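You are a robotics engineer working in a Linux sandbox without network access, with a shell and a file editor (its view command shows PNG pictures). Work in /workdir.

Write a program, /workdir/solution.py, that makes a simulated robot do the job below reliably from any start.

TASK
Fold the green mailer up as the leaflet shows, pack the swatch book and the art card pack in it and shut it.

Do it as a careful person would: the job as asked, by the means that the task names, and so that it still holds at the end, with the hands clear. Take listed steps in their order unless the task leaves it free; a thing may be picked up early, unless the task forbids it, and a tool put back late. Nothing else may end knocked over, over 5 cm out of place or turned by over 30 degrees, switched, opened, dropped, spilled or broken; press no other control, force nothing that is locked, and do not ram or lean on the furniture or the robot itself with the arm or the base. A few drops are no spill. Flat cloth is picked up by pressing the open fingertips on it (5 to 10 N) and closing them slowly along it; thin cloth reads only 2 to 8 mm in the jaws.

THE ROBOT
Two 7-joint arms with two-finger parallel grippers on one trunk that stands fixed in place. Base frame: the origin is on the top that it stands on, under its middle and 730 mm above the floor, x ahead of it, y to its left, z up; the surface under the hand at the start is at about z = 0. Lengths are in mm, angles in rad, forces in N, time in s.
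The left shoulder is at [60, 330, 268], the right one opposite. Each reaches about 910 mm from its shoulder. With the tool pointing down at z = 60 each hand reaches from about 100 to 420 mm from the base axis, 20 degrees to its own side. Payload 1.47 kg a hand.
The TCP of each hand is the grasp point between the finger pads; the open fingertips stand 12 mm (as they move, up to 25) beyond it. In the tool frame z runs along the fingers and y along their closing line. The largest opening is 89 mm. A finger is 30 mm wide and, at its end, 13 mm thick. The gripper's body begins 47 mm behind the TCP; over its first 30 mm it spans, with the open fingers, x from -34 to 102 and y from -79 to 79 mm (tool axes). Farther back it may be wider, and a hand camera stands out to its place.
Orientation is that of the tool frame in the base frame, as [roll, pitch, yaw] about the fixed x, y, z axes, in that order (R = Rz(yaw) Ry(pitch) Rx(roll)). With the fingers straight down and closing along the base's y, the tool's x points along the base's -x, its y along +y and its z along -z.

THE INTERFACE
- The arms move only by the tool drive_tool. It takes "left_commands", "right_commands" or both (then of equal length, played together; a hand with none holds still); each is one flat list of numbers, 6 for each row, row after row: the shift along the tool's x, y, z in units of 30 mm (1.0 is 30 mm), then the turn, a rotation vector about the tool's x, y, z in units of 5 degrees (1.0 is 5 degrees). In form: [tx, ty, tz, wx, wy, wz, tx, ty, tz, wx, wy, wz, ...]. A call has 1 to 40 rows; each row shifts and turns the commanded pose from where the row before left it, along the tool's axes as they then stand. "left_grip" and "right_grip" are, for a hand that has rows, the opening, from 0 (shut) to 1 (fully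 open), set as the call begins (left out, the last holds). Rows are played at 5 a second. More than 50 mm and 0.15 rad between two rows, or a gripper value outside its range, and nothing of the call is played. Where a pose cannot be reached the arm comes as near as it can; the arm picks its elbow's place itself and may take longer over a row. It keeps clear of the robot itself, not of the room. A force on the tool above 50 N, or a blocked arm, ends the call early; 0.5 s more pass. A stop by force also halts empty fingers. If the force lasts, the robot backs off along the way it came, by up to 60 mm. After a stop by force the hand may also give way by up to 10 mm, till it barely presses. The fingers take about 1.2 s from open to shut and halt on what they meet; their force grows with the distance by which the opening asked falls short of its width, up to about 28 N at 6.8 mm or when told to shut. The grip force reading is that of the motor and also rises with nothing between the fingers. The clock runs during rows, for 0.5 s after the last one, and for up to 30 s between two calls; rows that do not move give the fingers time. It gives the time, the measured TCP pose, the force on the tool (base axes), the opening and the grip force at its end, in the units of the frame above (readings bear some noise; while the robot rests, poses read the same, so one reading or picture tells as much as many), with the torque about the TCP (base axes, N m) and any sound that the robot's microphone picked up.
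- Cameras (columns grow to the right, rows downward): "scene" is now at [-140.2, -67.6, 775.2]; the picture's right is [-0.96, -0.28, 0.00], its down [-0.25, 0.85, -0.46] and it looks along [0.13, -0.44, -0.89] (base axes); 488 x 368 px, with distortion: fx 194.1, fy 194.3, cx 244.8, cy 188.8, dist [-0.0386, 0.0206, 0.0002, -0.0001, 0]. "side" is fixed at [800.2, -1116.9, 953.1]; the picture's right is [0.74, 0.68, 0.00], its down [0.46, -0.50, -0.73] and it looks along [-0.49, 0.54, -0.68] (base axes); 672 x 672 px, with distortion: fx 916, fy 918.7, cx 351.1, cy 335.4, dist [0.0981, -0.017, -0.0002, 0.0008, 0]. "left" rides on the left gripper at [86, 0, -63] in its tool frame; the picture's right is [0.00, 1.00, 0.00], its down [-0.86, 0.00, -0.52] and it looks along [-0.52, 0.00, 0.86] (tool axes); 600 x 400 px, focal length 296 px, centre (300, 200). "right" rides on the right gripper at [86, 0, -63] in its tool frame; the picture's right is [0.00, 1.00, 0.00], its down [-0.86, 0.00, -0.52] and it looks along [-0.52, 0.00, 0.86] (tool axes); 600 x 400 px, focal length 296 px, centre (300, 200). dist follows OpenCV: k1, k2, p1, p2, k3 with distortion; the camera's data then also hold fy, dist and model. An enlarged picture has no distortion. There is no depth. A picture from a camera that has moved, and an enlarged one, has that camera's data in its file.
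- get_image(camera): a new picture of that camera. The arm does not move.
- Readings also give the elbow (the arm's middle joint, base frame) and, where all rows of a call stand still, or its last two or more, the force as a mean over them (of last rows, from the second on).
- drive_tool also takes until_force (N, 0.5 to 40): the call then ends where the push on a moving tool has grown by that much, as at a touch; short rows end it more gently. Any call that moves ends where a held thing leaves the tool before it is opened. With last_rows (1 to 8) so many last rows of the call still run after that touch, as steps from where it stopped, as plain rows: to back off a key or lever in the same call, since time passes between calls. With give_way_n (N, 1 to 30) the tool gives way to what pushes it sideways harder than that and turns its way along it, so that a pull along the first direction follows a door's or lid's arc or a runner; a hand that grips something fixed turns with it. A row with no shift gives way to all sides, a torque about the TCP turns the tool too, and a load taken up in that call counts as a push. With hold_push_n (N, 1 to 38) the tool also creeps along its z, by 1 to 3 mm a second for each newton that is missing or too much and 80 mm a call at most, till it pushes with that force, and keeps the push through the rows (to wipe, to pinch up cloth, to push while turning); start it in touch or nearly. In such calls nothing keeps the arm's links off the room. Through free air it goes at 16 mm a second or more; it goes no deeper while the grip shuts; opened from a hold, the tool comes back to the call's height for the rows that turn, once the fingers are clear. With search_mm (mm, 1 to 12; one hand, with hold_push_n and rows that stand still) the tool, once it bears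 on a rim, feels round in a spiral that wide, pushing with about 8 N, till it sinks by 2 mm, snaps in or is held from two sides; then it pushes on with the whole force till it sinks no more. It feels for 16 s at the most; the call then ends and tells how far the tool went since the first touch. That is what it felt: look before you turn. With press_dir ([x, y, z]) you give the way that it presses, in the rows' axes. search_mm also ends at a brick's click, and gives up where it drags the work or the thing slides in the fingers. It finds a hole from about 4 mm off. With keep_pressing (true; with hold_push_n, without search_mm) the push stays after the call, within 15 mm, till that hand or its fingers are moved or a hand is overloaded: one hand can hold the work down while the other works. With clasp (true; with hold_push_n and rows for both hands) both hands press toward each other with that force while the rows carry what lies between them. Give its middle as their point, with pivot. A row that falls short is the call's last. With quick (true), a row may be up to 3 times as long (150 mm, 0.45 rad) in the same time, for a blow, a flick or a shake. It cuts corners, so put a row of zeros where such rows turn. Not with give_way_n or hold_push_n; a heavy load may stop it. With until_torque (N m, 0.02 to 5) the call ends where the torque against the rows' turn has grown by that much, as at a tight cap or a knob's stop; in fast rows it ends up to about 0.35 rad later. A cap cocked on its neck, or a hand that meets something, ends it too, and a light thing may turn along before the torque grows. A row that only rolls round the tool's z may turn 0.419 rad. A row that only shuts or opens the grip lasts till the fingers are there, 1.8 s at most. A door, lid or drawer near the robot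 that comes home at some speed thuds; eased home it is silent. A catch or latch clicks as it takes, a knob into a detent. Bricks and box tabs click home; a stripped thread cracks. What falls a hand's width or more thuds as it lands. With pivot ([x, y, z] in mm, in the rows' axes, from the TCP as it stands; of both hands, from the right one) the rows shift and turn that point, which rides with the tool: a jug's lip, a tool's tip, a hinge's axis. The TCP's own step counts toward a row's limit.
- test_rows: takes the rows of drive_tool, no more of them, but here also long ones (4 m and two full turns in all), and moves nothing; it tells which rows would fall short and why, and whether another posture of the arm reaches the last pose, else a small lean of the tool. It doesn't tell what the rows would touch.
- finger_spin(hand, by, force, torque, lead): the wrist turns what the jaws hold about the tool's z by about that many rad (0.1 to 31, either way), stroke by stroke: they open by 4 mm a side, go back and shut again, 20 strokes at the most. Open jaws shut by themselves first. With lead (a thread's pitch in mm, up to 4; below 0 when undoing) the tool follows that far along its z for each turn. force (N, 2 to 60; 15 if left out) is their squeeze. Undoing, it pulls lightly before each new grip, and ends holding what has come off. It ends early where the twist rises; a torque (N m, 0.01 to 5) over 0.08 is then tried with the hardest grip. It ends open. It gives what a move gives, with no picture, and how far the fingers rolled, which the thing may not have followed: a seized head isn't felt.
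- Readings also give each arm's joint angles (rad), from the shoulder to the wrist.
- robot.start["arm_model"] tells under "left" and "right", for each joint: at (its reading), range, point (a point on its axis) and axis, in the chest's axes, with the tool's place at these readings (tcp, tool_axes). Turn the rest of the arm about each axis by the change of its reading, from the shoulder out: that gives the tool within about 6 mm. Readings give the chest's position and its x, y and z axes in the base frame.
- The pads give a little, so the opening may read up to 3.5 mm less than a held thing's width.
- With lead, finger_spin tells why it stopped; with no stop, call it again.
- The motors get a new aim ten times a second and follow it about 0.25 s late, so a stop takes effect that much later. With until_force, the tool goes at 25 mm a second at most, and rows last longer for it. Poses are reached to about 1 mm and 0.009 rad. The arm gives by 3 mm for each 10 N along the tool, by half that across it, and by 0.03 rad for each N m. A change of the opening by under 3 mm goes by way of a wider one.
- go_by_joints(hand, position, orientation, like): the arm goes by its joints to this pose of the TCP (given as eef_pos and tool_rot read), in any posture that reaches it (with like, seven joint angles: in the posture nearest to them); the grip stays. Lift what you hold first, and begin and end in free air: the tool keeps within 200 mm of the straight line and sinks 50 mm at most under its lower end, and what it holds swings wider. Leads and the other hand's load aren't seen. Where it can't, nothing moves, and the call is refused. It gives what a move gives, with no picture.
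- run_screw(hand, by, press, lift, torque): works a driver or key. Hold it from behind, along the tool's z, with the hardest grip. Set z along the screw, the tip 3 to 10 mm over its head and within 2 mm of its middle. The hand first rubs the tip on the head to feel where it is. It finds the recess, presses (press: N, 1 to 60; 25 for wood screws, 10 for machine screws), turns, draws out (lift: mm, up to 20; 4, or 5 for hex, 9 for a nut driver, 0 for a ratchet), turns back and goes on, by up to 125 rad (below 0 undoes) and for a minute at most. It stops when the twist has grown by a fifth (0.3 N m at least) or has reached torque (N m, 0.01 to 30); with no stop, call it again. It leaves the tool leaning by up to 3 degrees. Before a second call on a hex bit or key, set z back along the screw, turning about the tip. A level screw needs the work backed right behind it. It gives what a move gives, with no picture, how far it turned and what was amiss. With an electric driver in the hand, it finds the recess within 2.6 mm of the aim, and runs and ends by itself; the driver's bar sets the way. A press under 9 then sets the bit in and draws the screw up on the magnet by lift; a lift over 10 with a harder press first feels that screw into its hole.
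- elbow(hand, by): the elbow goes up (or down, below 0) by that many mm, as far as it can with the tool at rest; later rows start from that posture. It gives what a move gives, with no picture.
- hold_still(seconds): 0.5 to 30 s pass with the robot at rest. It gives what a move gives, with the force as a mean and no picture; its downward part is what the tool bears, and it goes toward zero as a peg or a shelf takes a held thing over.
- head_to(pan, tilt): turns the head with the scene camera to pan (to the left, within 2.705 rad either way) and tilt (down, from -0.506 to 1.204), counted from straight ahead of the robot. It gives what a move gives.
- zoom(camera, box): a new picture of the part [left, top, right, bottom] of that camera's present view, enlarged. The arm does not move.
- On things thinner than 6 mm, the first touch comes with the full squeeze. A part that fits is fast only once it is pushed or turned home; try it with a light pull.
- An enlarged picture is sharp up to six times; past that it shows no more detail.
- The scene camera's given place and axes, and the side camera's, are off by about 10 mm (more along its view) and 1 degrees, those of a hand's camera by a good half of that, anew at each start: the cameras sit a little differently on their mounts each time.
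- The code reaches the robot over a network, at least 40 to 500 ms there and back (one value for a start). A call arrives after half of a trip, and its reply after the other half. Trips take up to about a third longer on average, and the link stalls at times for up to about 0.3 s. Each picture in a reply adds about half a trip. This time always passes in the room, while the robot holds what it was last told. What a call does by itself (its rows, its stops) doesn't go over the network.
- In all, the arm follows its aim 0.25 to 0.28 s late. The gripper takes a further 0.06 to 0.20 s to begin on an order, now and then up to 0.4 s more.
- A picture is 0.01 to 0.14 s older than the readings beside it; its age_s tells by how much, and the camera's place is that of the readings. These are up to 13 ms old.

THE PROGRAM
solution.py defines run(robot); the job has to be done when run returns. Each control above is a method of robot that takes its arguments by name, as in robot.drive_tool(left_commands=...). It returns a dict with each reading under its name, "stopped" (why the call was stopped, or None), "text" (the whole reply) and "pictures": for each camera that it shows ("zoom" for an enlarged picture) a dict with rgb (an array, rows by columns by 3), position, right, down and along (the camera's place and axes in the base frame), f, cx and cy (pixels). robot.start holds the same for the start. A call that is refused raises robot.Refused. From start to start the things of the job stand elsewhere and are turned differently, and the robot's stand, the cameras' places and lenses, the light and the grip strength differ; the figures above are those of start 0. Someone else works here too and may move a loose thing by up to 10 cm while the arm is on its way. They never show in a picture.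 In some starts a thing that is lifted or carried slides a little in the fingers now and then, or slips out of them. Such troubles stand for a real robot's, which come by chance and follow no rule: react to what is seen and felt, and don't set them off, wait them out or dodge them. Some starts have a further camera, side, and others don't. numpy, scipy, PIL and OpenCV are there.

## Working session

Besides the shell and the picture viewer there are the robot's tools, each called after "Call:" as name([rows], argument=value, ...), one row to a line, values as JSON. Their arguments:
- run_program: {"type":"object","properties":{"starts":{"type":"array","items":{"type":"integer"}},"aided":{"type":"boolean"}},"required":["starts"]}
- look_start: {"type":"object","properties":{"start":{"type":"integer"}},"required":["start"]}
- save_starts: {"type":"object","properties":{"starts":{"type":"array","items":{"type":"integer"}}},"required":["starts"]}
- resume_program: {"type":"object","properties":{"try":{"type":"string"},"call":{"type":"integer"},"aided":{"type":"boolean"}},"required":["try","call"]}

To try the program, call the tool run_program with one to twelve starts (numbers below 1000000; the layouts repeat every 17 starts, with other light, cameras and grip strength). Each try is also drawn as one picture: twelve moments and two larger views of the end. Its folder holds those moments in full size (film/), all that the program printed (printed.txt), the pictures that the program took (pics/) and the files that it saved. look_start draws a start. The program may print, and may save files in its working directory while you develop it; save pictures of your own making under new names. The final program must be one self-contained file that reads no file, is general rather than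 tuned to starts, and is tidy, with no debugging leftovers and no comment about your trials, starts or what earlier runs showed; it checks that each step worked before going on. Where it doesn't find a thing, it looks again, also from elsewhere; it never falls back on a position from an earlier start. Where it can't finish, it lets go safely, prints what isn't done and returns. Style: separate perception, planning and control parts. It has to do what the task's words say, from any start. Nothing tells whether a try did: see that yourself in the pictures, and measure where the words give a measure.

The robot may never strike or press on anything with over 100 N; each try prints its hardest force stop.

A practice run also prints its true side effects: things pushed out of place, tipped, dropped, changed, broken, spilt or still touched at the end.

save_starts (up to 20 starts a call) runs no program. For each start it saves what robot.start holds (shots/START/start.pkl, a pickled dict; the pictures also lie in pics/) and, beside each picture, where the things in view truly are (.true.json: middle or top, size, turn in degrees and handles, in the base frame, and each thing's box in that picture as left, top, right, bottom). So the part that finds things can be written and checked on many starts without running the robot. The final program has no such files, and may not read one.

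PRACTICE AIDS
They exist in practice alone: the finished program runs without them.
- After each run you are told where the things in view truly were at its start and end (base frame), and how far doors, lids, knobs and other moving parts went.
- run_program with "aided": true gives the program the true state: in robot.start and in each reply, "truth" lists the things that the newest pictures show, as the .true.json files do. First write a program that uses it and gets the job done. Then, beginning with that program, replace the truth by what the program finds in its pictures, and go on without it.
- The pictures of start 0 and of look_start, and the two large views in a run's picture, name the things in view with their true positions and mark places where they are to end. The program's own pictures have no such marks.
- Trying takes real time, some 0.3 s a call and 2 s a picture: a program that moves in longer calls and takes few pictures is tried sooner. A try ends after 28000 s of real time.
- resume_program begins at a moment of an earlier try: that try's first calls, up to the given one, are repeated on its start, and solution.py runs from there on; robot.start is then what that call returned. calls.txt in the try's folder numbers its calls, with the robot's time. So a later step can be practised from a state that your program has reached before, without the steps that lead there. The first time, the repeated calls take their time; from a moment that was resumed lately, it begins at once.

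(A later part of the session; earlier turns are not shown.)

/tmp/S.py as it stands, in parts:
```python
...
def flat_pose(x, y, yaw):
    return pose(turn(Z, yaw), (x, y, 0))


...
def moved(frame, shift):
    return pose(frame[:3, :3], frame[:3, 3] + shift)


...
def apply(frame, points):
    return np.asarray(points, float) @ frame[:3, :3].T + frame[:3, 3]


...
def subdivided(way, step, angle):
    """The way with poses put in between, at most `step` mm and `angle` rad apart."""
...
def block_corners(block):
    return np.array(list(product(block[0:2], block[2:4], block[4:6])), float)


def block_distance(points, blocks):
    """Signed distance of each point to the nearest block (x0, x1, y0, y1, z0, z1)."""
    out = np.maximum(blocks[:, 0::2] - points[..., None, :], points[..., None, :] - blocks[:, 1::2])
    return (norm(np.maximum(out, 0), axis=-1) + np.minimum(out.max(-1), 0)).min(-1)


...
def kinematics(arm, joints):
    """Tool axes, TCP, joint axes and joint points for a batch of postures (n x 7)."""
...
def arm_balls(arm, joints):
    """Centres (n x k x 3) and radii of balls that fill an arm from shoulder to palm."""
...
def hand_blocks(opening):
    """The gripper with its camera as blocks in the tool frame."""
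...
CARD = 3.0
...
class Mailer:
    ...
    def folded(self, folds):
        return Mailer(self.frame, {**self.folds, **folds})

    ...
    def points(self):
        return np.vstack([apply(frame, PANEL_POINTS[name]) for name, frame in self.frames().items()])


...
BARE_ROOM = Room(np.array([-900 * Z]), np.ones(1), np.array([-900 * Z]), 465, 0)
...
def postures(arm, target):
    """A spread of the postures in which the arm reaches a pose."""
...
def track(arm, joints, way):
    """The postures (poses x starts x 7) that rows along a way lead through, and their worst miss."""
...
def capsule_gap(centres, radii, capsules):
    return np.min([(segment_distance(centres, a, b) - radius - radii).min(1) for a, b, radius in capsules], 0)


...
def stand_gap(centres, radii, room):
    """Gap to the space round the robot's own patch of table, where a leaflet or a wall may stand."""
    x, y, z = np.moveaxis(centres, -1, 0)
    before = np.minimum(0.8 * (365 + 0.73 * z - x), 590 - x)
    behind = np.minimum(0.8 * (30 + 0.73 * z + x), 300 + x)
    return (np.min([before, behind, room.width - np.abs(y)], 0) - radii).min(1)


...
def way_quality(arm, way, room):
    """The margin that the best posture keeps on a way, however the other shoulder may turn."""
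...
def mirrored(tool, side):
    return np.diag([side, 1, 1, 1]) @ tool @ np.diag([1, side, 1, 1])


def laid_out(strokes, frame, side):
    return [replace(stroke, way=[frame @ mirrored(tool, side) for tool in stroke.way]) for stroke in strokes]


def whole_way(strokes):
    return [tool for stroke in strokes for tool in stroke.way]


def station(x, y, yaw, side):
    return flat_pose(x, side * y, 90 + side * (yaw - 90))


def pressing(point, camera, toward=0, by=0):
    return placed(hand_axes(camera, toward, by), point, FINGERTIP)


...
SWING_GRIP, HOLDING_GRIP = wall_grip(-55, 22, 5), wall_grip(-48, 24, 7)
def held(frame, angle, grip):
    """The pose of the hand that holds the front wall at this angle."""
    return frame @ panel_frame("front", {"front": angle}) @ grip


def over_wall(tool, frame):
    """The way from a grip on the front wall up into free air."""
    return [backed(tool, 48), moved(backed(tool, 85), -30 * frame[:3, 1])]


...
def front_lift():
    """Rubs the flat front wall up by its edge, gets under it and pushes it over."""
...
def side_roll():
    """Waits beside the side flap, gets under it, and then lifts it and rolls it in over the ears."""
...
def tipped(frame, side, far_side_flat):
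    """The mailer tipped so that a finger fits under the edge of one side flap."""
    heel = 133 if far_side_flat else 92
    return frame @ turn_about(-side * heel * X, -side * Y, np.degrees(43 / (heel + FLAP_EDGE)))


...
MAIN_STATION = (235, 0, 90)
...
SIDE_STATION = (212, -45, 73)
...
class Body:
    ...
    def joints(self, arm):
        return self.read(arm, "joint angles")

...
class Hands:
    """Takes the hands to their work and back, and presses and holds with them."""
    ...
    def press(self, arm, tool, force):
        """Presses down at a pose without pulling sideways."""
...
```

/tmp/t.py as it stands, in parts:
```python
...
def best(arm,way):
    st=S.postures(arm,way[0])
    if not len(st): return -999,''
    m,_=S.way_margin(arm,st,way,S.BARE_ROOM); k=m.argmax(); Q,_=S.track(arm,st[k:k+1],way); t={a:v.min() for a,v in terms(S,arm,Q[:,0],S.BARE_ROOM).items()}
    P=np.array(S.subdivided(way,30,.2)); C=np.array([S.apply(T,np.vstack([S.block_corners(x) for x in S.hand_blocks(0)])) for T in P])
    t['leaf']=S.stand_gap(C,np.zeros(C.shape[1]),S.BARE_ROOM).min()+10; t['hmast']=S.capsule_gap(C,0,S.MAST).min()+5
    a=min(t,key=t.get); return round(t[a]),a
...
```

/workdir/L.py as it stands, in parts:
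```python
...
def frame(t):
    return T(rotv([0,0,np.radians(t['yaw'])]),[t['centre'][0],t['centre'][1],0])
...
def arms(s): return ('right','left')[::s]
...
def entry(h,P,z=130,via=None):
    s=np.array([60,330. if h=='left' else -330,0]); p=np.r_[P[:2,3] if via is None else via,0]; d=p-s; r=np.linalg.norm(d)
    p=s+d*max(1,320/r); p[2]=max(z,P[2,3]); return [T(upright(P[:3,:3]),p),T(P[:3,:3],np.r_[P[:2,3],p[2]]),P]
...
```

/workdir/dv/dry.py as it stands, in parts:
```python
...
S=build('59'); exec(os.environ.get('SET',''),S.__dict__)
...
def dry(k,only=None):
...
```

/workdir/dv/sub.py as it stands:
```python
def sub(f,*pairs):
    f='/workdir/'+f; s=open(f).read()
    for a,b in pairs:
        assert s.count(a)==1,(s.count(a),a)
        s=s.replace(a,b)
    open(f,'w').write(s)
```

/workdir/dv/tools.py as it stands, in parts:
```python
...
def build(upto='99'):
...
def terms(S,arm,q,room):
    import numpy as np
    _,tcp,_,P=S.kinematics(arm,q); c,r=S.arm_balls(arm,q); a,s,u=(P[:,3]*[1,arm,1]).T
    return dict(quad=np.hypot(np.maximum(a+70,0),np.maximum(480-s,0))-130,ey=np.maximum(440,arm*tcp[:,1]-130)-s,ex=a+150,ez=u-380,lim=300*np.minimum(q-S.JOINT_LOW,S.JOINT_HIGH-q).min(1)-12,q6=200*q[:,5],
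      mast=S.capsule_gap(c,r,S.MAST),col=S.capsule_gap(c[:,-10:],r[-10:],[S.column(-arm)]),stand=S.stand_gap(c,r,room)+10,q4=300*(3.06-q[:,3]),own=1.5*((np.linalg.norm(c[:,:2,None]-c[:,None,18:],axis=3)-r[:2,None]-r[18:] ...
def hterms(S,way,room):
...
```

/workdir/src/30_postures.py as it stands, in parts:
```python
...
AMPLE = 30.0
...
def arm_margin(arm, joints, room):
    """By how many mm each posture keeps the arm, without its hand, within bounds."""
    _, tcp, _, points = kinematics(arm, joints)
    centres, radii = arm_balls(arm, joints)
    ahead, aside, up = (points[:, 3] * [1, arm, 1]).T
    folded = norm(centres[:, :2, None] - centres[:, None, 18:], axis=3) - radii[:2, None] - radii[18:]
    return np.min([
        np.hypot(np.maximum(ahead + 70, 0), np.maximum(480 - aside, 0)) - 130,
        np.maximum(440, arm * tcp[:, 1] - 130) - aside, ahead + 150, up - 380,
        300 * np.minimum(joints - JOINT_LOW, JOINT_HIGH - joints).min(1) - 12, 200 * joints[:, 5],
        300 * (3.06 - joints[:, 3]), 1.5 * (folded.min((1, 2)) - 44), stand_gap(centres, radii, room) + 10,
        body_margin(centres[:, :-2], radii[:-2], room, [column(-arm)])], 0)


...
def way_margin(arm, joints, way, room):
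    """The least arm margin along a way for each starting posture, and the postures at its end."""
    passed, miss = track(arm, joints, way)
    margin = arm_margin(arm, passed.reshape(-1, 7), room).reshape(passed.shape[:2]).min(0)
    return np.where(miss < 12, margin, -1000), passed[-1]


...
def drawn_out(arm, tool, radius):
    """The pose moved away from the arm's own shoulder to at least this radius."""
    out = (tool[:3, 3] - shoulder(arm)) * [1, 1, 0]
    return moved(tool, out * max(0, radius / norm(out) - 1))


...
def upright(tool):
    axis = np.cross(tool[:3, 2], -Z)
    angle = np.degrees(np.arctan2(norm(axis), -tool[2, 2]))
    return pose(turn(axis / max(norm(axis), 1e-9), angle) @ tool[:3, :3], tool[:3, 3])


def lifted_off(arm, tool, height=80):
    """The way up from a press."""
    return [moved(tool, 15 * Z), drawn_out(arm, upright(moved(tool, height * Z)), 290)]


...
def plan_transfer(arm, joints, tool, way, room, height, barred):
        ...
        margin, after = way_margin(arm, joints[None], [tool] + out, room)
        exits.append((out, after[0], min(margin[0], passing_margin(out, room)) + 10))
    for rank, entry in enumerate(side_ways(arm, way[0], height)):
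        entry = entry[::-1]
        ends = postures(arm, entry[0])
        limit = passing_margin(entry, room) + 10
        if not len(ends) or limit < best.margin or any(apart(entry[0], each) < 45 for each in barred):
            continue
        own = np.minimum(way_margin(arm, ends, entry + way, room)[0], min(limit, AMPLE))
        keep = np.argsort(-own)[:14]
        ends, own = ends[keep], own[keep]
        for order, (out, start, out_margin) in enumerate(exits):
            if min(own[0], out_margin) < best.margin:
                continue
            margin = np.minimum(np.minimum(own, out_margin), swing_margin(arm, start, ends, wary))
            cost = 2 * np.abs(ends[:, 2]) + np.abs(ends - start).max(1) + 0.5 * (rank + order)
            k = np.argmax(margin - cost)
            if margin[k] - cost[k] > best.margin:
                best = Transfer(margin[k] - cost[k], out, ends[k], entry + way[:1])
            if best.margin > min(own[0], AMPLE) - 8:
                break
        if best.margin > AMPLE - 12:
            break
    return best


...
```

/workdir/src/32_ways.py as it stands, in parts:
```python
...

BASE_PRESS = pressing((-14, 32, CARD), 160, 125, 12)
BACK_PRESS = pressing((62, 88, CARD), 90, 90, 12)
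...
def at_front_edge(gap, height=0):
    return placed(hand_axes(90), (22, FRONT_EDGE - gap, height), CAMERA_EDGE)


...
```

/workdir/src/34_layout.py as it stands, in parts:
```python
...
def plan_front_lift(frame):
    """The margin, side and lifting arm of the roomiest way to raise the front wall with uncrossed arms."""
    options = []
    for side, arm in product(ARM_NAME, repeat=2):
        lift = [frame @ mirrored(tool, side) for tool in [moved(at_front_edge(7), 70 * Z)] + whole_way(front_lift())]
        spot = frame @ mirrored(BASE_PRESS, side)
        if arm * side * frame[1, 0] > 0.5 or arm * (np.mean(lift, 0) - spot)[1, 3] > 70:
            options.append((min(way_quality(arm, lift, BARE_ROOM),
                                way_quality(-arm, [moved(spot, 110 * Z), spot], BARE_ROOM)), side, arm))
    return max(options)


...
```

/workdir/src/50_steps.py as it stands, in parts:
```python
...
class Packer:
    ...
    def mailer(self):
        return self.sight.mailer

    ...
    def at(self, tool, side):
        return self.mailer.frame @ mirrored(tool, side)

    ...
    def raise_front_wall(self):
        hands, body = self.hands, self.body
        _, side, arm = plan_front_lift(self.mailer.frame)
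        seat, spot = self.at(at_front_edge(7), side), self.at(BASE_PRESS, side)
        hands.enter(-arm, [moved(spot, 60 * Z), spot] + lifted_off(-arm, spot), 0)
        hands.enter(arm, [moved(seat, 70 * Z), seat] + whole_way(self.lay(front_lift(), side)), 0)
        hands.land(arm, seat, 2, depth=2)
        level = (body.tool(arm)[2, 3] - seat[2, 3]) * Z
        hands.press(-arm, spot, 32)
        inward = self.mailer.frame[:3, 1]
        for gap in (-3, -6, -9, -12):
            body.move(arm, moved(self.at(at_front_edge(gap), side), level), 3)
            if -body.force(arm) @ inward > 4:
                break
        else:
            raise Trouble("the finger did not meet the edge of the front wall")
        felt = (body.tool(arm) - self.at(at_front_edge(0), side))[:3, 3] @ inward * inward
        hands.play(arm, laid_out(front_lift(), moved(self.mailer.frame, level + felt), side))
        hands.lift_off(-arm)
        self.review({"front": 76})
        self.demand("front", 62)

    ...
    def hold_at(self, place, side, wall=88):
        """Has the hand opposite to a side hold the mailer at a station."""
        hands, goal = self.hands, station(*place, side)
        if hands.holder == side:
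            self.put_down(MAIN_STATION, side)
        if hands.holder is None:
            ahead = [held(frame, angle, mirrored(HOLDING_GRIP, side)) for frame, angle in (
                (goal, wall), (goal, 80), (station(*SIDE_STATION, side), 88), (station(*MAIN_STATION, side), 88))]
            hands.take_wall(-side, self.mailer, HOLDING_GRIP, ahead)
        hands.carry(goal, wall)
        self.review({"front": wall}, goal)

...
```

```bash
cd /workdir && export OMP_NUM_THREADS=1 OPENBLAS_NUM_THREADS=1 && cat > /tmp/a.py <<'E'
import sys,os; sys.path.insert(0,'/workdir/dv')
os.environ['STOP']='stand'
from dry import *
raw=S.Hands.make_transfer
def mt(s,arm,t,o):
    print(arm,round(t.margin),len(t.exit),len(t.entry),t.entry[-1][:3,3].round(),t.joints.round(1),S.kinematics(arm,t.joints[None])[3][0,3].round()); return raw(s,arm,t,o)
S.Hands.make_transfer=mt
print(dry(int(sys.argv[1])))
E
python3 /tmp/a.py 5 | tail -14; python3 /tmp/a.py 6 | tail -14
```

```text
-1 11 0 2 [ 320. -300.  141.] [ 0.1 -0.5  0.1  2.7 -0.1  1.1 -0.4] [ -30. -336.  552.]
-1 21 0 2 [ 359. -188.  381.] [-0.7 -0.5  0.6  2.   0.6  1.8  0.9] [  -5. -239.  544.]
1 16 0 2 [159.  77.  97.] [ 1.4 -0.3 -0.2  2.6 -0.1  1.1  1.1] [ 64. 377. 562.]
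1 28 0 2 [359. 188. 381.] [-0.3 -0.4  0.4  2.   0.4  1.7  1. ] [ -7. 291. 555.]
1 -3 1 2 [171.  22.  87.] [ 1.9 -0.4 -0.5  2.7 -0.6  0.8 -2. ] [108. 397. 554.]
-1 2 0 2 [334.  93.  94.] [-0.1  0.5  1.2  2.  -0.6  1.  -2.4] [ 229. -293.  511.]
-1 18 2 2 [ 359. -188.  381.] [-0.7 -0.5  0.6  2.   0.6  1.8  0.9] [  -5. -239.  544.]
1 1 1 2 [359. 188. 381.] [ 2.3  0.6 -2.4  2.   0.6  1.9  0.8] [  2. 205. 532.]
-1 20 0 2 [326.  34. 132.] [ 2.2  0.5 -1.5  2.1  0.7  1.1  1.4] [  14. -185.  524.]
1 7 2 3 [187. -58.  87.] [ 0.  -0.6  0.8  2.6  0.5  1.  -2.7] [-75. 293. 531.]
1 26 0 2 [359. 188. 381.] [-0.  -0.4  0.2  2.   0.4  1.7  1.1] [ -5. 320. 558.]
-1 24 0 2 [ 359. -188.  381.] [ 2.3  0.6 -2.4  2.   0.6  1.9  0.8] [   2. -205.  532.]
-1 24 0 2 [ 321. -309.  136.] [ 2.   0.7 -2.1  2.5  0.6  1.4  1.1] [  24. -146.  499.]
[' 5 put the things aside     leaf=0l[318,375,69] arm=-39r[331,228,205]other[ 0.8 0.7 0.4 1.2 -0.  1.4 1.2] wide=5l[318,375,141] ', ' 5 bring the blank before t wide=1l[391,311,349] ', ' 5 raise the front wall     plan=-3 wide=-16l[292,57,225] ', ' 5 crease the back wall     leaf=-1r[338,-177,48] mast=-8l[187,-18,69] wide=-0l[320,72,275] ', ' 5 stand the long walls up  plan=-159 leaf=5r[321,-309,64] TROUBLE the left arm has no clear way', ' 5 side 1 calls 80']
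1 26 0 2 [359. 188. 381.] [-0.  -0.4  0.2  2.   0.4  1.7  1.1] [ -5. 320. 558.]
-1 -27 0 2 [ 359. -188.  381.] [-0.3 -0.3  0.4  1.7  0.4  2.   1.1] [  17. -293.  560.]
-1 29 0 2 [ 359. -278.  491.] [-0.5 -0.3  0.3  1.5  0.4  2.1  0.9] [  35. -301.  563.]
1 12 0 2 [311. 255. 141.] [ 0.1 -0.5  0.1  2.7  0.2  1.1  0.7] [-44. 333. 547.]
1 -1 2 2 [359. 188. 381.] [ 0.2 -0.4 -0.   2.   0.3  1.7  1.1] [ -2. 343. 559.]
1 18 0 2 [291. -35.  97.] [ 1.2  0.  -0.2  2.3  0.   0.8 -0. ] [ 89. 282. 560.]
1 21 0 2 [359. 188. 381.] [ 0.1 -0.4  0.1  2.   0.4  1.7  1.1] [ -4. 330. 559.]
-1 29 0 2 [ 359. -188.  381.] [-0.  -0.4  0.2  2.   0.4  1.7  1.1] [  -5. -320.  558.]
[' 6 put the things aside     plan=-1 arm=-9l[260,-290,181]other[ 0.9 0.8 0.5 1.1 -0.1 1.4 1.3] wide=4l[359,188,381] ', ' 6 bring the blank before t wide=-10l[298,89,197] ', ' 6 raise the front wall     plan=-38 TROUBLE the right arm has no clear way', ' 6 side -1 calls 25']
```

```bash
cd /workdir && export OMP_NUM_THREADS=1 OPENBLAS_NUM_THREADS=1 && cat > /tmp/e.py <<'E'
import sys; sys.path.insert(0,'/workdir/dv')
from sub import sub
sub('src/30_postures.py',("drawn_out(arm, upright(moved(tool, height * Z)), 290)]","drawn_out(arm, moved(tool, height * Z), 290)]"),
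('''        own = np.minimum(way_margin(arm, ends, entry + way, room)[0], min(limit, AMPLE))
        keep = np.argsort(-own)[:14]
        ends, own = ends[keep], own[keep]
''','''        own, lasts = way_margin(arm, ends, entry + way, room)
        own = np.minimum(own, min(limit, AMPLE))
        untidy = 2 * np.abs(ends[:, 2]) + 0.1 * np.maximum(290 - arm * kinematics(arm, lasts)[3][:, 3, 1], 0)
        keep = np.argsort(untidy - own)[:14]
        ends, own, untidy = ends[keep], own[keep], untidy[keep]
'''),
("if min(own[0], out_margin) < best.margin:","if min(own.max(), out_margin) < best.margin:"),
("cost = 2 * np.abs(ends[:, 2]) + np.abs","cost = untidy + np.abs"),
("if best.margin > min(own[0], AMPLE) - 8:","if best.margin > own[0] - untidy[0] - 6:"))
E
python3 /tmp/e.py; time LIM=-6 EX=-20 WHY=1 python3 dv/dry.py 6 5
```

```text
6 find the mailer and the things -1 -27
  from [ 392. -247.  330.] to [ 359. -188.  381.] [-0.2  0.3 -0.9] x [ 0.6 -0.8 -0.3]
  own 131 {} 2 hand {} swing -31
  own 131 {} 3 hand {} swing -31
  own 97 {} 5 hand {} swing -44
 6 put the things aside     plan=-7 arm=-9l[260,-290,181]other[ 0.9 0.8 0.5 1.1 -0.1 1.4 1.3] 
 6 bring the blank before t wide=-10l[298,89,197] 
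 6 raise the front wall     leaf=-9l[362,57,28] 
 6 crease the back wall     mast=-8r[187,18,69] 
 6 stand the long walls up  leaf=-16r[387,98,51] 
 6 fold the right ears in   leaf=-13r[362,-60,45] 
 6 roll the right side in   arm=-38l[248,116,59]lim[ 3.1 0.6 -2.1 3.  1.2 0.6 1.8] 
 6 fold the left ears in    leaf=-10l[360,63,47] 
 6 pack the swatch book     wide=-72r[308,-415,69] 
 6 side -1 calls 283
 5 crease the back wall     mast=-8l[187,-18,69] 
 5 stand the long walls up  leaf=-16l[387,-98,51] 
 5 fold the left ears in    leaf=-13l[362,60,45] 
 5 roll the left side in    arm=-38r[248,-116,59]lim[ 3.1 0.6 -2.1 3.  1.2 0.6 1.8] 
 5 fold the right ears in   leaf=-10r[360,-63,47] 
 5 side 1 calls 290
real	1m1.076s
user	1m46.138s
sys	0m8.524s
```

```bash
cd /workdir && export OMP_NUM_THREADS=1 OPENBLAS_NUM_THREADS=1 && cat > /tmp/e.py <<'E'
import sys; sys.path.insert(0,'/workdir/dv')
from sub import sub
sub('src/50_steps.py',('''            ahead = [held(frame, angle, mirrored(HOLDING_GRIP, side)) for frame, angle in (
                (goal, wall), (goal, 80), (station(*SIDE_STATION, side), 88), (station(*MAIN_STATION, side), 88))]
''','''            rolling = station(*SIDE_STATION, side)
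            ahead = [held(frame, angle, mirrored(HOLDING_GRIP, side)) for frame, angle in (
                (goal, wall), (goal, 80), (rolling, 88), (tipped(rolling, side, True), 88), (rolling, 88),
                (station(*MAIN_STATION, side), 88))]
'''))
E
python3 /tmp/e.py; time LIM=-6 EX=-20 WHY=1 python3 dv/dry.py 0 5; python3 /tmp/a.py 5 | tail -1 >/dev/null
```

```text
0 raise the front wall 1 -26
  from [185.   3. 100.] to [359. 188. 381.] [-0.2 -0.3 -0.9] x [ 0.6  0.8 -0.3]
  own 125 {} 2 hand {} swing -78
  own 125 {} 3 hand {} swing -78
  own 95 {} 5 hand {} swing -82
5 fold the left ears in -1 -21
  from [ 359. -188.  381.] to [ 360. -181.  134.] [-0.1  0.1 -1. ] x [-0.  -1.  -0.1]
  own -25 {'ex': (-25, 10), 'lim': (18, 17), 'stand': (21, 17)} 22 hand {} swing 36
  own -25 {'ex': (-25, 11), 'lim': (18, 18), 'stand': (21, 18)} 23 hand {} swing 36
  own -9 {'ex': (-5, 12), 'lim': (-9, 19), 'stand': (20, 19)} 24 hand {} swing 38
0 fold the left ears in -1 -21
  from [ 359. -188.  381.] to [ 360. -181.  134.] [-0.1  0.1 -1. ] x [-0.  -1.  -0.1]
  own -25 {'ex': (-25, 10), 'lim': (18, 17), 'stand': (21, 17)} 22 hand {} swing 36
  own -25 {'ex': (-25, 11), 'lim': (18, 18), 'stand': (21, 18)} 23 hand {} swing 36
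  own -9 {'ex': (-5, 12), 'lim': (-9, 19), 'stand': (20, 19)} 24 hand {} swing 38
 0 put the things aside     plan=-11 
 0 bring the blank before t wide=-220r[301,-581,130] 
 0 raise the front wall     plan=-26 leaf=-11r[365,14,30] arm=-32l[222,34,233]quad[ 0.9 -0.5 0.2 2.5 -0.  1.1 -2.2] wide=-25r[339,-23,177] 
 0 crease the back wall     mast=-8l[187,-18,69] 
 0 stand the long walls up  leaf=-16l[387,-98,51] 
 0 fold the left ears in    plan=-21 leaf=-13l[362,60,45] 
 0 roll the left side in    arm=-9r[248,-116,59]lim[ 3.  0.6 -2.  3.  1.3 0.7 1.7] 
 0 fold the right ears in   leaf=-10r[360,-63,47] 
 0 pack the swatch book     wide=-305r[104,-648,60] 
 0 side 1 calls 310
 5 crease the back wall     mast=-8l[187,-18,69] 
 5 stand the long walls up  leaf=-16l[387,-98,51] 
 5 fold the left ears in    plan=-21 leaf=-13l[362,60,45] 
 5 roll the left side in    arm=-9r[248,-116,59]lim[ 3.  0.6 -2.  3.  1.3 0.7 1.7] 
 5 fold the right ears in   leaf=-10r[360,-63,47] 
 5 side 1 calls 290
real	1m15.474s
user	2m13.158s
sys	0m9.407s
```

```bash
cd /workdir && export OMP_NUM_THREADS=1 OPENBLAS_NUM_THREADS=1 && cat > /tmp/a.py <<'E'
import sys; sys.path.insert(0,'/workdir/dv')
from tools import *
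import numpy as np, itertools
S=build('59')
def leaf(way):
    C=np.vstack([S.apply(T,np.vstack([S.block_corners(x) for x in S.hand_blocks(0)])) for T in way]); return S.stand_gap(C[None],np.zeros(len(C)),S.BARE_ROOM)[0]
def f(p):
    F=S.station(*p,1); G=S.HOLDING_GRIP
    hw=[S.held(fr,a,G) for fr,a in((S.flat_pose(250,-120,90),85),(S.station(225,25,52,1),104),(S.station(225,25,52,1),80),(F,88),(S.tipped(F,1,True),88),(F,88),(S.flat_pose(235,0,90),88))]
    hw=S.over_wall(hw[0],S.flat_pose(250,-120,90))[::-1]+hw
    E=S.postures(-1,hw[0]); m=S.way_margin(-1,E,hw,S.BARE_ROOM)[0]; k=m.argmax(); Q,_=S.track(-1,E[k:k+1],hw); t=terms(S,-1,Q[:,0],S.BARE_ROOM)
    ww=S.whole_way(sum((S.laid_out(x,F,1) for x in S.side_roll()),[]))+[F@S.RIM_PRESS]
    P=S.Mailer(F,{**dict.fromkeys(S.FOLDS,0),'front':88,'back':84}).points()
    return p,round(m[k]),E[k].round(1),{a:round(v.min()) for a,v in t.items() if v.min()<10},'w',round(S.way_quality(1,ww,S.BARE_ROOM)),round(leaf(ww)),'card',round(S.stand_gap(P[None],np.zeros(len(P)),S.BARE_ROOM)[0]),round(S.capsule_gap(P[None],0,S.MAST)[0])
from multiprocessing import Pool
with Pool(2) as P:
    for r in P.map(f,list(itertools.product((212,225),(-45,-10,25),(73,80)))): print(*r)
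E
python3 /tmp/a.py
```

```text
multiprocessing.pool.RemoteTraceback: 
"""
Traceback (most recent call last):
  File "/tmp/a.py", line 14, in f
    return p,round(m[k]),E[k].round(1),{a:round(v.min()) for a,v in t.items() if v.min()<10},'w',round(S.way_quality(1,ww,S.BARE_ROOM)),round(leaf(ww)),'card',round(S.stand_gap(P[None],np.zeros(len(P)),S.BARE_ROOM)[0]),round(S.capsule_gap(P[None],0,S.MAST)[0])
                                                                                                 ~~~~~^^^^^^^^^^^^^^^^^^^^^^^^^^^^^^^^^
OverflowError: cannot convert float infinity to integer
"""

The above exception was the direct cause of the following exception:

Traceback (most recent call last):
  File "/tmp/a.py", line 17, in <module>
    for r in P.map(f,list(itertools.product((212,225),(-45,-10,25),(73,80)))): print(*r)
             ~~~~~^^^^^^^^^^^^^^^^^^^^^^^^^^^^^^^^^^^^^^^^^^^^^^^^^^^^^^^^^^^
OverflowError: cannot convert float infinity to integer
```

```bash
cd /workdir && export OMP_NUM_THREADS=1 OPENBLAS_NUM_THREADS=1 && sed -i 's/round(S.way_quality(1,ww,S.BARE_ROOM))/round(max(-999,S.way_quality(1,ww,S.BARE_ROOM)))/' /tmp/a.py && python3 /tmp/a.py
```

```text
(212, -45, 73) -25 [ 2.5  0.6 -2.1  2.6  0.8  1.1  1.4] {'ex': -25} w 22 3 card 37 70
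(212, -45, 80) -24 [-0.2 -0.4  0.6  2.7  0.5  0.9  1.6] {'own': -24} w -999 29 card 56 69
(212, -10, 73) -25 [ 2.5  0.6 -2.1  2.6  0.8  1.1  1.4] {'ex': -25} w 22 3 card 37 59
(212, -10, 80) -13 [ 2.7  0.5 -2.3  2.6  0.6  1.   1.5] {'lim': -13} w -999 29 card 56 63
(212, 25, 73) -8 [ 2.7  0.5 -2.3  2.6  0.6  1.   1.5] {'lim': -8} w 22 3 card 37 49
(212, 25, 80) 6 [ 2.7  0.5 -2.3  2.6  0.6  1.   1.5] {'lim': 6} w -999 29 card 56 57
(225, -45, 73) -25 [ 2.5  0.6 -2.1  2.6  0.8  1.1  1.4] {'ex': -25} w 12 -7 card 26 82
(225, -45, 80) -6 [ 2.7  0.5 -2.3  2.6  0.6  1.   1.5] {'lim': -6} w -999 19 card 45 82
(225, -10, 73) -11 [ 2.7  0.5 -2.3  2.6  0.6  1.   1.5] {'lim': -11} w 12 -7 card 26 72
(225, -10, 80) 5 [ 2.7  0.5 -2.3  2.6  0.6  1.   1.5] {'lim': 5} w -999 19 card 45 76
(225, 25, 73) 10 [ 2.7  0.5 -2.3  2.6  0.6  1.   1.5] {'lim': 10} w 12 -7 card 26 62
(225, 25, 80) -25 [ 2.5  0.6 -2.1  2.6  0.8  1.1  1.4] {'ex': -25} w -117 19 card 45 69
```

```bash
cd /workdir && export OMP_NUM_THREADS=1 OPENBLAS_NUM_THREADS=1 && cat > /tmp/e.py <<'E'
import sys; sys.path.insert(0,'/workdir/dv')
from sub import sub
sub('src/30_postures.py',('''    _, tcp, _, points = kinematics(arm, joints)
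    centres, radii = arm_balls(arm, joints)
    ahead, aside, up = (points[:, 3] * [1, arm, 1]).T
''','''    elbow = kinematics(arm, joints)[3][:, 3]
    centres, radii = arm_balls(arm, joints)
    rear_corner = np.hypot(np.maximum(centres[..., 0] + 60, 0), np.maximum(465 - np.abs(centres[..., 1]), 0)) - radii
'''),('''        np.hypot(np.maximum(ahead + 70, 0), np.maximum(480 - aside, 0)) - 130,
        np.maximum(440, arm * tcp[:, 1] - 130) - aside, ahead + 150, up - 380,
''','''        2 * rear_corner.min(1), 2 * stand_gap(centres, radii, room), elbow[:, 2] - 380,
'''),("1.5 * (folded.min((1, 2)) - 44), stand_gap(centres, radii, room) + 10,","1.5 * (folded.min((1, 2)) - 44),"))
sub('dv/tools.py',("quad=np.hypot(np.maximum(a+70,0),np.maximum(480-s,0))-130,ey=np.maximum(440,arm*tcp[:,1]-130)-s,ex=a+150,","quad=2*(np.hypot(np.maximum(c[...,0]+60,0),np.maximum(465-abs(c[...,1]),0))-r).min(1),"),("stand=S.stand_gap(c,r,room)+10","stand=2*S.stand_gap(c,r,room)"))
E
python3 /tmp/e.py; sed -i 's/(73,80)/(70,75)/' /tmp/a.py; python3 /tmp/a.py
```

```text
(212, -45, 70) 15 [ 2.4  0.7 -2.   2.6  0.9  1.2  1.3] {} w 11 -7 card 29 69
(212, -45, 75) 23 [ 2.5  0.6 -2.1  2.6  0.8  1.1  1.4] {} w 29 10 card 42 70
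(212, -10, 70) 23 [ 2.5  0.6 -2.1  2.6  0.8  1.1  1.4] {} w 11 -7 card 29 57
(212, -10, 75) 23 [ 2.5  0.6 -2.1  2.6  0.8  1.1  1.4] {} w 29 10 card 42 61
(212, 25, 70) 23 [ 2.5  0.6 -2.1  2.6  0.8  1.1  1.4] {} w 11 -7 card 29 45
(212, 25, 75) 23 [ 2.5  0.6 -2.1  2.6  0.8  1.1  1.4] {} w 29 10 card 42 52
(225, -45, 70) 23 [ 2.5  0.6 -2.1  2.6  0.8  1.1  1.4] {} w 1 -18 card 18 81
(225, -45, 75) 23 [ 2.5  0.6 -2.1  2.6  0.8  1.1  1.4] {} w 19 0 card 32 82
(225, -10, 70) 23 [ 2.5  0.6 -2.1  2.6  0.8  1.1  1.4] {} w 1 -18 card 18 69
(225, -10, 75) 23 [ 2.5  0.6 -2.1  2.6  0.8  1.1  1.4] {} w 19 0 card 32 73
(225, 25, 70) 23 [ 2.5  0.6 -2.1  2.6  0.8  1.1  1.4] {} w 1 -18 card 18 58
(225, 25, 75) 23 [ 2.5  0.6 -2.1  2.6  0.8  1.1  1.4] {} w 19 0 card 32 64
```

```bash
cd /workdir && export OMP_NUM_THREADS=1 OPENBLAS_NUM_THREADS=1 && sed -i 's/^SIDE_STATION = .*/SIDE_STATION = (214, 10, 75)/' src/34_layout.py && time LIM=-3 EX=-15 WHY=1 python3 dv/dry.py 0 5 6 15
```

```text
0 put the things aside 1 -23
  from [359. 188. 381.] to [  22. -124.  140.] [-0.2  0.1 -1. ] x [-0.3  0.9  0.2]
  own -17 {'lim': (-14, 27), 'stand': (20, 27), 'q4': (18, 27), 'other': (-17, 6)} 28 hand {'mast': 15, 'other': 11} swing -636
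  own -17 {'lim': (-14, 28), 'stand': (20, 28), 'q4': (18, 28), 'other': (-17, 7)} 29 hand {'mast': 15, 'other': 11} swing -636
  own -17 {'lim': (-8, 29), 'mast': (10, 0), 'stand': (19, 28), 'q4': (18, 29), 'other': (-17, 8)} 30 hand {'mast': -6, 'other': 11} swing -16
0 raise the front wall -1 -32
  from [ 359. -188.  381.] to [200. -30.  87.] [ 0.1  0.2 -1. ] x [ 0.1 -1.  -0.2]
  own -31 {'q6': (12, 4), 'stand': (-31, 0)} 8 hand {} swing -21
  own -31 {'q6': (12, 5), 'stand': (-31, 1)} 9 hand {} swing -21
  own -30 {'q6': (12, 6), 'stand': (-30, 2)} 10 hand {} swing 20
15 raise the front wall 1 -62
  from [359. 188. 381.] to [195.  59.  87.] [ 0.1 -0.2 -1. ] x [-0.1  1.  -0.2]
  own -60 {'lim': (-60, 4), 'stand': (20, 5)} 8 hand {} swing -671
  own -59 {'lim': (-59, 5), 'stand': (20, 6)} 9 hand {} swing -677
  own -64 {'ez': (13, 2), 'lim': (-64, 9), 'stand': (-8, 2)} 10 hand {} swing -73
 0 put the things aside     plan=-23 arm=-17l[22,-124,30]other[ 1.  0.4 0.6 2.2 -0.  0.7 -2.8] 
 0 bring the blank before t wide=-220r[301,-581,130] 
 0 raise the front wall     plan=-32 TROUBLE the right arm has no clear way
 0 side 1 calls 51
 5 put the things aside     plan=-4 wide=-5l[318,375,69] 
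 5 crease the back wall     mast=-8l[187,-18,69] 
 5 stand the long walls up  leaf=-16l[387,-98,51] 
 5 fold the left ears in    leaf=-13l[362,60,45] 
 5 fold the right ears in   leaf=-10r[360,-63,47] 
 5 pack the swatch book     plan=-3 
 5 side 1 calls 292
 6 put the things aside     wide=-24r[317,-279,141] 
 6 raise the front wall     plan=-8 leaf=-9l[362,57,28] 
 6 crease the back wall     mast=-8r[187,18,69] 
 6 stand the long walls up  leaf=-16r[387,98,51] 
 6 fold the right ears in   leaf=-13r[362,-60,45] 
 6 fold the left ears in    leaf=-10l[360,63,47] 
 6 pack the swatch book     wide=-72r[308,-415,69] 
 6 side -1 calls 282
15 bring the blank before t wide=-293l[262,640,130] 
15 raise the front wall     plan=-62 TROUBLE the left arm has no clear way
15 side -1 calls 50
real	1m22.716s
user	2m26.333s
sys	0m10.397s
```

```bash
cd /workdir && export OMP_NUM_THREADS=1 OPENBLAS_NUM_THREADS=1 && cat > /tmp/a.py <<'E'
import sys; sys.path.insert(0,'/workdir/dv')
from tools import *
import numpy as np, itertools
S=build('59')
B=S.hand_blocks(0)
def dense(B):
    return np.vstack([np.array(list(itertools.product(*[np.linspace(b[2*i],b[2*i+1],max(2,int((b[2*i+1]-b[2*i])/18)+1)) for i in range(3)]))) for b in B])
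D=dense(B)
lift=S.subdivided(S.whole_way(S.front_lift()),25,0.2)
L=np.vstack([S.apply(T,D) for T in lift])
L=L[np.unique(np.round(L/5),axis=0,return_index=True)[1]]
W=np.vstack([S.Mailer(np.eye(4)).folded({'front':a}).points() for a in range(20,156,15)]); W=W[W[:,2]>8]
def gaps(T):
    return S.block_distance(S.apply(S.inv(T),L),B).min(),S.block_distance(S.apply(S.inv(T),W),B).min()
print(gaps(S.BASE_PRESS),len(L))
for cam in range(60,271,20):
    best=[]
    for tw,by,pt in itertools.product((95,125,155),(12,20),((-14,32),(-30,32))):
        g=gaps(S.pressing((*pt,3),cam,tw,by)); best.append((round(min(g[0],g[1]+10)),tw,by,pt,round(g[1])))
    print(cam,sorted([b for b in best if b[2]==12 and b[3][0]==-14])[-1],sorted([b for b in best if b[2]==12])[-1],sorted([b for b in best if b[3][0]==-14])[-1])
E
python3 /tmp/a.py
```

```text
(np.float64(20.29816396237217), np.float64(20.514894861461393)) 6283
60 (2, 125, 12, (-14, 32), 18) (4, 95, 12, (-30, 32), 19) (6, 125, 20, (-14, 32), 20)
80 (4, 125, 12, (-14, 32), 19) (13, 155, 12, (-30, 32), 17) (11, 155, 20, (-14, 32), 18)
100 (9, 155, 12, (-14, 32), 17) (24, 155, 12, (-30, 32), 17) (18, 155, 20, (-14, 32), 18)
120 (9, 125, 12, (-14, 32), 19) (19, 155, 12, (-30, 32), 17) (24, 125, 20, (-14, 32), 21)
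140 (15, 95, 12, (-14, 32), 21) (18, 155, 12, (-30, 32), 11) (26, 95, 20, (-14, 32), 23)
160 (20, 125, 12, (-14, 32), 21) (25, 95, 12, (-30, 32), 21) (32, 125, 20, (-14, 32), 22)
180 (13, 155, 12, (-14, 32), 15) (25, 155, 12, (-30, 32), 15) (24, 155, 20, (-14, 32), 17)
200 (-2, 125, 12, (-14, 32), 20) (7, 155, 12, (-30, 32), 19) (4, 125, 20, (-14, 32), 22)
220 (-4, 125, 12, (-14, 32), 21) (-2, 95, 12, (-30, 32), 21) (1, 125, 20, (-14, 32), 22)
240 (2, 125, 12, (-14, 32), 18) (4, 95, 12, (-30, 32), 19) (6, 125, 20, (-14, 32), 20)
260 (4, 125, 12, (-14, 32), 19) (12, 125, 12, (-30, 32), 19) (11, 155, 20, (-14, 32), 16)
```

```bash
cd /workdir && export OMP_NUM_THREADS=1 OPENBLAS_NUM_THREADS=1 && cat > /tmp/e.py <<'E'
import sys; sys.path.insert(0,'/workdir/dv')
from sub import sub
sub('src/32_ways.py',("BASE_PRESS = pressing((-14, 32, CARD), 160, 125, 12)","BASE_PRESSES = pressing((-14, 32, CARD), 160, 125, 12), pressing((-20, 32, CARD), 100, 155, 17)"))
sub('src/34_layout.py',('''    """The margin, side and lifting arm of the roomiest way to raise the front wall with uncrossed arms."""''',
'''    """The roomiest way to raise the front wall with uncrossed arms: margin, side, lifting arm, the other's press."""'''),
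('''        spot = frame @ mirrored(BASE_PRESS, side)
        if arm * side * frame[1, 0] > 0.5 or arm * (np.mean(lift, 0) - spot)[1, 3] > 70:
            options.append((min(way_quality(arm, lift, BARE_ROOM),
                                way_quality(-arm, [moved(spot, 110 * Z), spot], BARE_ROOM)), side, arm))
    return max(options)
''','''        spots = [frame @ mirrored(press, side) for press in BASE_PRESSES]
        if arm * side * frame[1, 0] > 0.5 or arm * (np.mean(lift, 0) - spots[0])[1, 3] > 70:
            lifting = way_quality(arm, lift, BARE_ROOM)
            for spot in spots:
                holding = min(way_quality(-arm, [moved(spot, 110 * Z), spot], BARE_ROOM), AMPLE)
                options.append((min(lifting, holding) + 0.1 * holding, side, arm, spot))
    return max(options, key=lambda option: option[0])
'''))
sub('src/50_steps.py',('''        _, side, arm = plan_front_lift(self.mailer.frame)
        seat, spot = self.at(at_front_edge(7), side), self.at(BASE_PRESS, side)
''','''        _, side, arm, spot = plan_front_lift(self.mailer.frame)
        seat = self.at(at_front_edge(7), side)
'''))
E
python3 /tmp/e.py; time STOP=raise LIM=-3 EX=-15 WHY=1 python3 dv/dry.py
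```

```text
0 put the things aside 1 -23
  from [359. 188. 381.] to [  22. -124.  140.] [-0.2  0.1 -1. ] x [-0.3  0.9  0.2]
  own -17 {'lim': (-14, 27), 'stand': (20, 27), 'q4': (18, 27), 'other': (-17, 6)} 28 hand {'mast': 15, 'other': 11} swing -636
  own -17 {'lim': (-14, 28), 'stand': (20, 28), 'q4': (18, 28), 'other': (-17, 7)} 29 hand {'mast': 15, 'other': 11} swing -636
  own -17 {'lim': (-8, 29), 'mast': (10, 0), 'stand': (19, 28), 'q4': (18, 29), 'other': (-17, 8)} 30 hand {'mast': -6, 'other': 11} swing -16
0 raise the front wall -1 -32
  from [ 359. -188.  381.] to [200. -30.  87.] [ 0.1  0.2 -1. ] x [ 0.1 -1.  -0.2]
  own -31 {'q6': (12, 4), 'stand': (-31, 0)} 8 hand {} swing -21
  own -31 {'q6': (12, 5), 'stand': (-31, 1)} 9 hand {} swing -21
  own -30 {'q6': (12, 6), 'stand': (-30, 2)} 10 hand {} swing 20
4 raise the front wall 1 -22
  from [359. 188. 381.] to [151.  68.  94.] [ 0.  0. -1.] x [ 0.2 -1.   0. ]
  own -42 {'mast': (-20, 24), 'own': (-42, 12)} 34 hand {} swing 3
  own -37 {'mast': (-18, 26), 'own': (-37, 14)} 36 hand {'other': -3} swing -62
  own -37 {'mast': (-18, 26), 'own': (-37, 14)} 36 hand {'other': -3} swing -62
9 put the things aside -1 -17
  from [ 359. -188.  381.] to [ 44. 116. 140.] [-0.3 -0.  -1. ] x [ 0.7  0.7 -0.2]
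  own 7 {'ez': (7, 21)} 22 hand {'other': 25} swing 15
  own 7 {'ez': (7, 22)} 23 hand {'other': 25} swing 15
  own 7 {'ez': (7, 23), 'mast': (20, 0)} 24 hand {'other': 11} swing -14
9 raise the front wall 1 -62
  from [359. 188. 381.] to [194.  54.  87.] [ 0.1 -0.2 -1. ] x [-0.1  1.  -0.2]
  own -65 {'lim': (-65, 4), 'stand': (20, 5)} 8 hand {} swing -673
  own -65 {'lim': (-65, 5), 'stand': (20, 6)} 9 hand {} swing -677
  own -60 {'ez': (13, 2), 'lim': (-60, 9), 'stand': (-8, 2)} 10 hand {} swing -73
11 raise the front wall 1 -41
  from [359. 188. 381.] to [199.  30.  87.] [ 0.1 -0.2 -1. ] x [ 0.1  1.  -0.2]
  own -39 {'q6': (12, 4), 'stand': (-39, 0)} 8 hand {} swing -29
  own -39 {'q6': (12, 5), 'stand': (-39, 0)} 9 hand {} swing -29
  own -39 {'q6': (12, 6), 'stand': (-39, 2)} 10 hand {} swing 17
13 raise the front wall -1 -62
  from [ 359. -188.  381.] to [194. -54.  87.] [ 0.1  0.2 -1. ] x [-0.1 -1.  -0.2]
  own -65 {'lim': (-65, 4), 'stand': (20, 5)} 8 hand {} swing -673
  own -65 {'lim': (-65, 5), 'stand': (20, 6)} 9 hand {} swing -677
  own -60 {'ez': (13, 2), 'lim': (-60, 9), 'stand': (-8, 2)} 10 hand {} swing -73
15 raise the front wall 1 -62
  from [359. 188. 381.] to [195.  59.  87.] [ 0.1 -0.2 -1. ] x [-0.1  1.  -0.2]
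  own -60 {'lim': (-60, 4), 'stand': (20, 5)} 8 hand {} swing -671
  own -59 {'lim': (-59, 5), 'stand': (20, 6)} 9 hand {} swing -677
  own -64 {'ez': (13, 2), 'lim': (-64, 9), 'stand': (-8, 2)} 10 hand {} swing -73
16 raise the front wall -1 -51
  from [ 359. -188.  381.] to [198. -29.  87.] [ 0.1  0.2 -1. ] x [ 0.  -1.  -0.2]
  own -49 {'lim': (14, 4), 'q6': (14, 4), 'stand': (-49, 0)} 8 hand {} swing -40
  own -49 {'lim': (14, 5), 'q6': (14, 5), 'stand': (-49, 0)} 9 hand {} swing -40
  own -41 {'lim': (-41, 2), 'stand': (20, 9)} 10 hand {} swing -67
 0 put the things aside     plan=-23 arm=-17l[22,-124,30]other[ 1.  0.4 0.6 2.2 -0.  0.7 -2.8] 
 0 bring the blank before t wide=-220r[301,-581,130] 
 0 raise the front wall     plan=-32 TROUBLE the right arm has no clear way
 0 side 1 calls 51
 1 bring the blank before t wide=-125r[342,-499,23] 
 1 raise the front wall     plan=-4 leaf=-9r[362,-57,28] 
 1 side 1 calls 62
 2 bring the blank before t wide=-41r[257,-418,39] 
 2 raise the front wall     plan=-7 leaf=-8r[361,-62,28] 
 2 side 1 calls 70
 3 put the things aside     leaf=-14l[317,279,68] mast=-5l[93,-57,92] 
 3 raise the front wall     leaf=-7r[360,-96,28] 
 3 side 1 calls 60
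 4 raise the front wall     plan=-22 arm=-12l[130,58,30]own[ 0.3 -0.3 1.2 2.9 0.7 0.5 -0.5] mast=-20l[117,14,67] 
 4 side 1 calls 52
 5 put the things aside     plan=-4 wide=-5l[318,375,69] 
 5 side 1 calls 54
 6 put the things aside     wide=-24r[317,-279,141] 
 6 raise the front wall     plan=-8 leaf=-9l[362,57,28] 
 6 side -1 calls 42
 7 side 1 calls 42
 8 bring the blank before t wide=-60r[315,-423,172] 
 8 raise the front wall     plan=-7 leaf=-9l[362,59,28] 
 8 side 1 calls 71
 9 put the things aside     plan=-17 
 9 raise the front wall     plan=-62 TROUBLE the left arm has no clear way
 9 side 1 calls 44
10 bring the blank before t wide=-33r[254,-410,39] 
10 raise the front wall     leaf=-7r[359,-99,28] 
10 side 1 calls 70
11 raise the front wall     plan=-41 TROUBLE the left arm has no clear way
11 side 1 calls 32
12 put the things aside     leaf=-14l[317,279,68] 
12 raise the front wall     leaf=-7r[360,-96,28] 
12 side 1 calls 61
13 bring the blank before t wide=-91r[224,-462,39] 
13 raise the front wall     plan=-62 TROUBLE the right arm has no clear way
13 side 1 calls 39
14 bring the blank before t wide=-24r[246,-400,39] 
14 raise the front wall     leaf=-9r[363,-54,28] 
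14 side 1 calls 69
15 bring the blank before t wide=-293l[262,640,130] 
15 raise the front wall     plan=-62 TROUBLE the left arm has no clear way
15 side -1 calls 50
16 raise the front wall     plan=-51 TROUBLE the right arm has no clear way
16 side 1 calls 42
real	2m40.599s
user	4m56.152s
sys	0m18.911s
```

```bash
cd /workdir && export OMP_NUM_THREADS=1 OPENBLAS_NUM_THREADS=1 && cat > /tmp/a.py <<'E'
import sys; sys.path.insert(0,'/workdir/dv')
from tools import *
import numpy as np, itertools
S=build('59')
V=[((-14,32),160,125,12),((-20,32),100,155,17),((-20,32),185,155,17),((-16,32),130,110,17),((-24,32),130,150,14)]
def f(yaw):
    out=[]
    for x,y in((210,0),(226,0)):
        F=S.flat_pose(x,y,yaw)
        for side,arm in((1,1),(-1,-1),(1,-1),(-1,1)):
            lift=[F@S.mirrored(t,side) for t in [S.moved(S.at_front_edge(7),70*S.Z)]+S.whole_way(S.front_lift())]
            sp=[F@S.mirrored(S.pressing((*p,3),c,t,b),side) for p,c,t,b in V]
            if arm*side*F[1,0]>0.5 or arm*(np.mean(lift,0)-sp[0])[1,3]>70:
                out.append(f"{yaw} {x} s{side} a{arm} lift {max(-99,S.way_quality(arm,lift,S.BARE_ROOM)):.0f} hold {[round(max(-99,S.way_quality(-arm,[S.moved(s,110*S.Z),s],S.BARE_ROOM))) for s in sp]}")
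    return '\n'.join(out)
from multiprocessing import Pool
with Pool(2) as P:
    for r in P.map(f,(90,98,106,114,122,130,194)): print(r)
E
python3 /tmp/a.py
```

```text
90 210 s1 a1 lift 25 hold [-20, -29, -21, -10, -14]
90 210 s-1 a-1 lift 25 hold [-20, -29, -21, -10, -14]
90 226 s1 a1 lift 12 hold [-15, -20, -20, 0, -1]
90 226 s-1 a-1 lift 12 hold [-15, -20, -20, 0, -1]
98 210 s1 a1 lift 30 hold [-50, -81, -46, -42, 8]
98 210 s-1 a-1 lift 20 hold [3, -76, -48, 11, -69]
98 226 s1 a1 lift 17 hold [-42, -85, -9, -40, 2]
98 226 s-1 a-1 lift 8 hold [18, -74, -72, 18, -62]
106 210 s1 a1 lift 21 hold [-8, -90, -73, -76, 15]
106 210 s-1 a-1 lift 5 hold [10, -63, -42, -9, -51]
106 226 s1 a1 lift 25 hold [4, -79, 6, -70, 14]
106 226 s-1 a-1 lift -4 hold [25, -65, -64, -2, -39]
114 210 s1 a1 lift 6 hold [14, 7, -39, -86, 25]
114 210 s-1 a-1 lift -32 hold [20, -44, -46, -30, -18]
114 226 s1 a1 lift 21 hold [12, -11, 19, -79, 20]
114 226 s-1 a-1 lift 6 hold [33, -42, -44, -20, -13]
122 210 s1 a1 lift -15 hold [15, 1, 4, -89, 25]
122 210 s-1 a-1 lift 21 hold [5, -32, -6, -46, -29]
122 226 s1 a1 lift 10 hold [15, 12, 26, -81, 20]
122 226 s-1 a-1 lift 8 hold [15, -20, 1, -31, -20]
130 210 s1 a1 lift -26 hold [19, 7, 15, -60, 24]
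130 210 s-1 a-1 lift 26 hold [-13, -14, 4, -37, -47]
130 226 s1 a1 lift -10 hold [20, 25, 36, -20, 34]
130 226 s-1 a-1 lift 13 hold [-1, -5, 18, -25, -32]
194 210 s1 a1 lift -99 hold [61, 71, 46, 66, 58]
194 210 s-1 a1 lift -99 hold [1, -57, -87, 16, -78]
194 226 s1 a1 lift -99 hold [49, 58, 33, 54, 45]
194 226 s-1 a1 lift -99 hold [0, -80, -79, 17, -70]
```

```bash
cd /workdir && export OMP_NUM_THREADS=1 OPENBLAS_NUM_THREADS=1 && cat > /tmp/a.py <<'E'
import sys; sys.path.insert(0,'/workdir/dv')
from tools import *
import numpy as np, itertools
S=build('59')
B=S.hand_blocks(0)
def dense(B):
    return np.vstack([np.array(list(itertools.product(*[np.linspace(b[2*i],b[2*i+1],max(2,int((b[2*i+1]-b[2*i])/18)+1)) for i in range(3)]))) for b in B])
D=dense(B)
lift=S.subdivided(S.whole_way(S.front_lift()),25,0.2)
L=np.vstack([S.apply(T,D) for T in lift])
L=L[np.unique(np.round(L/6),axis=0,return_index=True)[1]]; L=L[L[:,0]<30]
W=np.vstack([S.Mailer(np.eye(4)).folded({'front':a}).points() for a in range(20,156,15)]); W=W[W[:,2]>8]
def f(v):
    T=S.pressing((*v[0],3),*v[1:])
    g=min(S.block_distance(S.apply(S.inv(T),L),B).min(),S.block_distance(S.apply(S.inv(T),W),B).min()+5)
    if g<14: return None
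    q=[]
    for yaw in (90,100,112,126):
        s=S.flat_pose(220,0,yaw)@T; q.append(round(max(-99,S.way_quality(-1,[S.moved(s,110*S.Z),s],S.BARE_ROOM))))
    return min(q),v,round(g),q
from multiprocessing import Pool
with Pool(2) as P:
    R=[r for r in P.map(f,[(p,c,t,b) for p in((-14,34),(-26,34),(-38,34)) for c in range(90,360,10) for t,b in((0,0),(90,8),(135,8),(90,14),(135,14),(180,14),(210,14))]) if r]
for x in(-14,-26,-38):
    for r in sorted([r for r in R if r[1][0][0]==x],key=lambda r:-r[0])[:7]: print(r)
E
time python3 /tmp/a.py
```

```text
(-12, ((-14, 34), 90, 135, 8), 15, [-12, 7, 34, 15])
(-41, ((-14, 34), 130, 135, 14), 14, [-41, -30, 4, 18])
(-43, ((-14, 34), 90, 135, 14), 26, [-43, -28, 1, -21])
(-43, ((-14, 34), 100, 135, 14), 17, [-43, -31, 0, 2])
(-46, ((-14, 34), 350, 135, 14), 16, [-46, -35, 2, 11])
(-48, ((-14, 34), 110, 180, 14), 15, [3, -48, 15, 45])
(-49, ((-14, 34), 260, 135, 14), 16, [-49, -34, 4, 17])
(25, ((-26, 34), 190, 180, 14), 16, [25, 34, 32, 52])
(20, ((-26, 34), 180, 135, 8), 15, [20, 21, 29, 42])
(16, ((-26, 34), 170, 135, 8), 22, [16, 20, 34, 36])
(16, ((-26, 34), 350, 135, 8), 16, [16, 29, 25, 31])
(5, ((-26, 34), 100, 135, 8), 19, [7, 30, 24, 5])
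(-5, ((-26, 34), 90, 135, 8), 17, [-5, 17, 30, 5])
(-14, ((-26, 34), 90, 90, 8), 18, [-14, 7, 26, 25])
(29, ((-38, 34), 180, 0, 0), 14, [29, 44, 63, 73])
(24, ((-38, 34), 270, 180, 14), 16, [25, 24, 27, 46])
(19, ((-38, 34), 190, 135, 8), 19, [19, 24, 26, 34])
(16, ((-38, 34), 190, 180, 14), 16, [16, 26, 32, 55])
(15, ((-38, 34), 270, 90, 8), 16, [30, 26, 15, 18])
(14, ((-38, 34), 350, 90, 8), 18, [14, 20, 24, 21])
(13, ((-38, 34), 160, 135, 8), 17, [13, 15, 21, 40])
real	0m11.725s
user	0m19.249s
sys	0m1.492s
```

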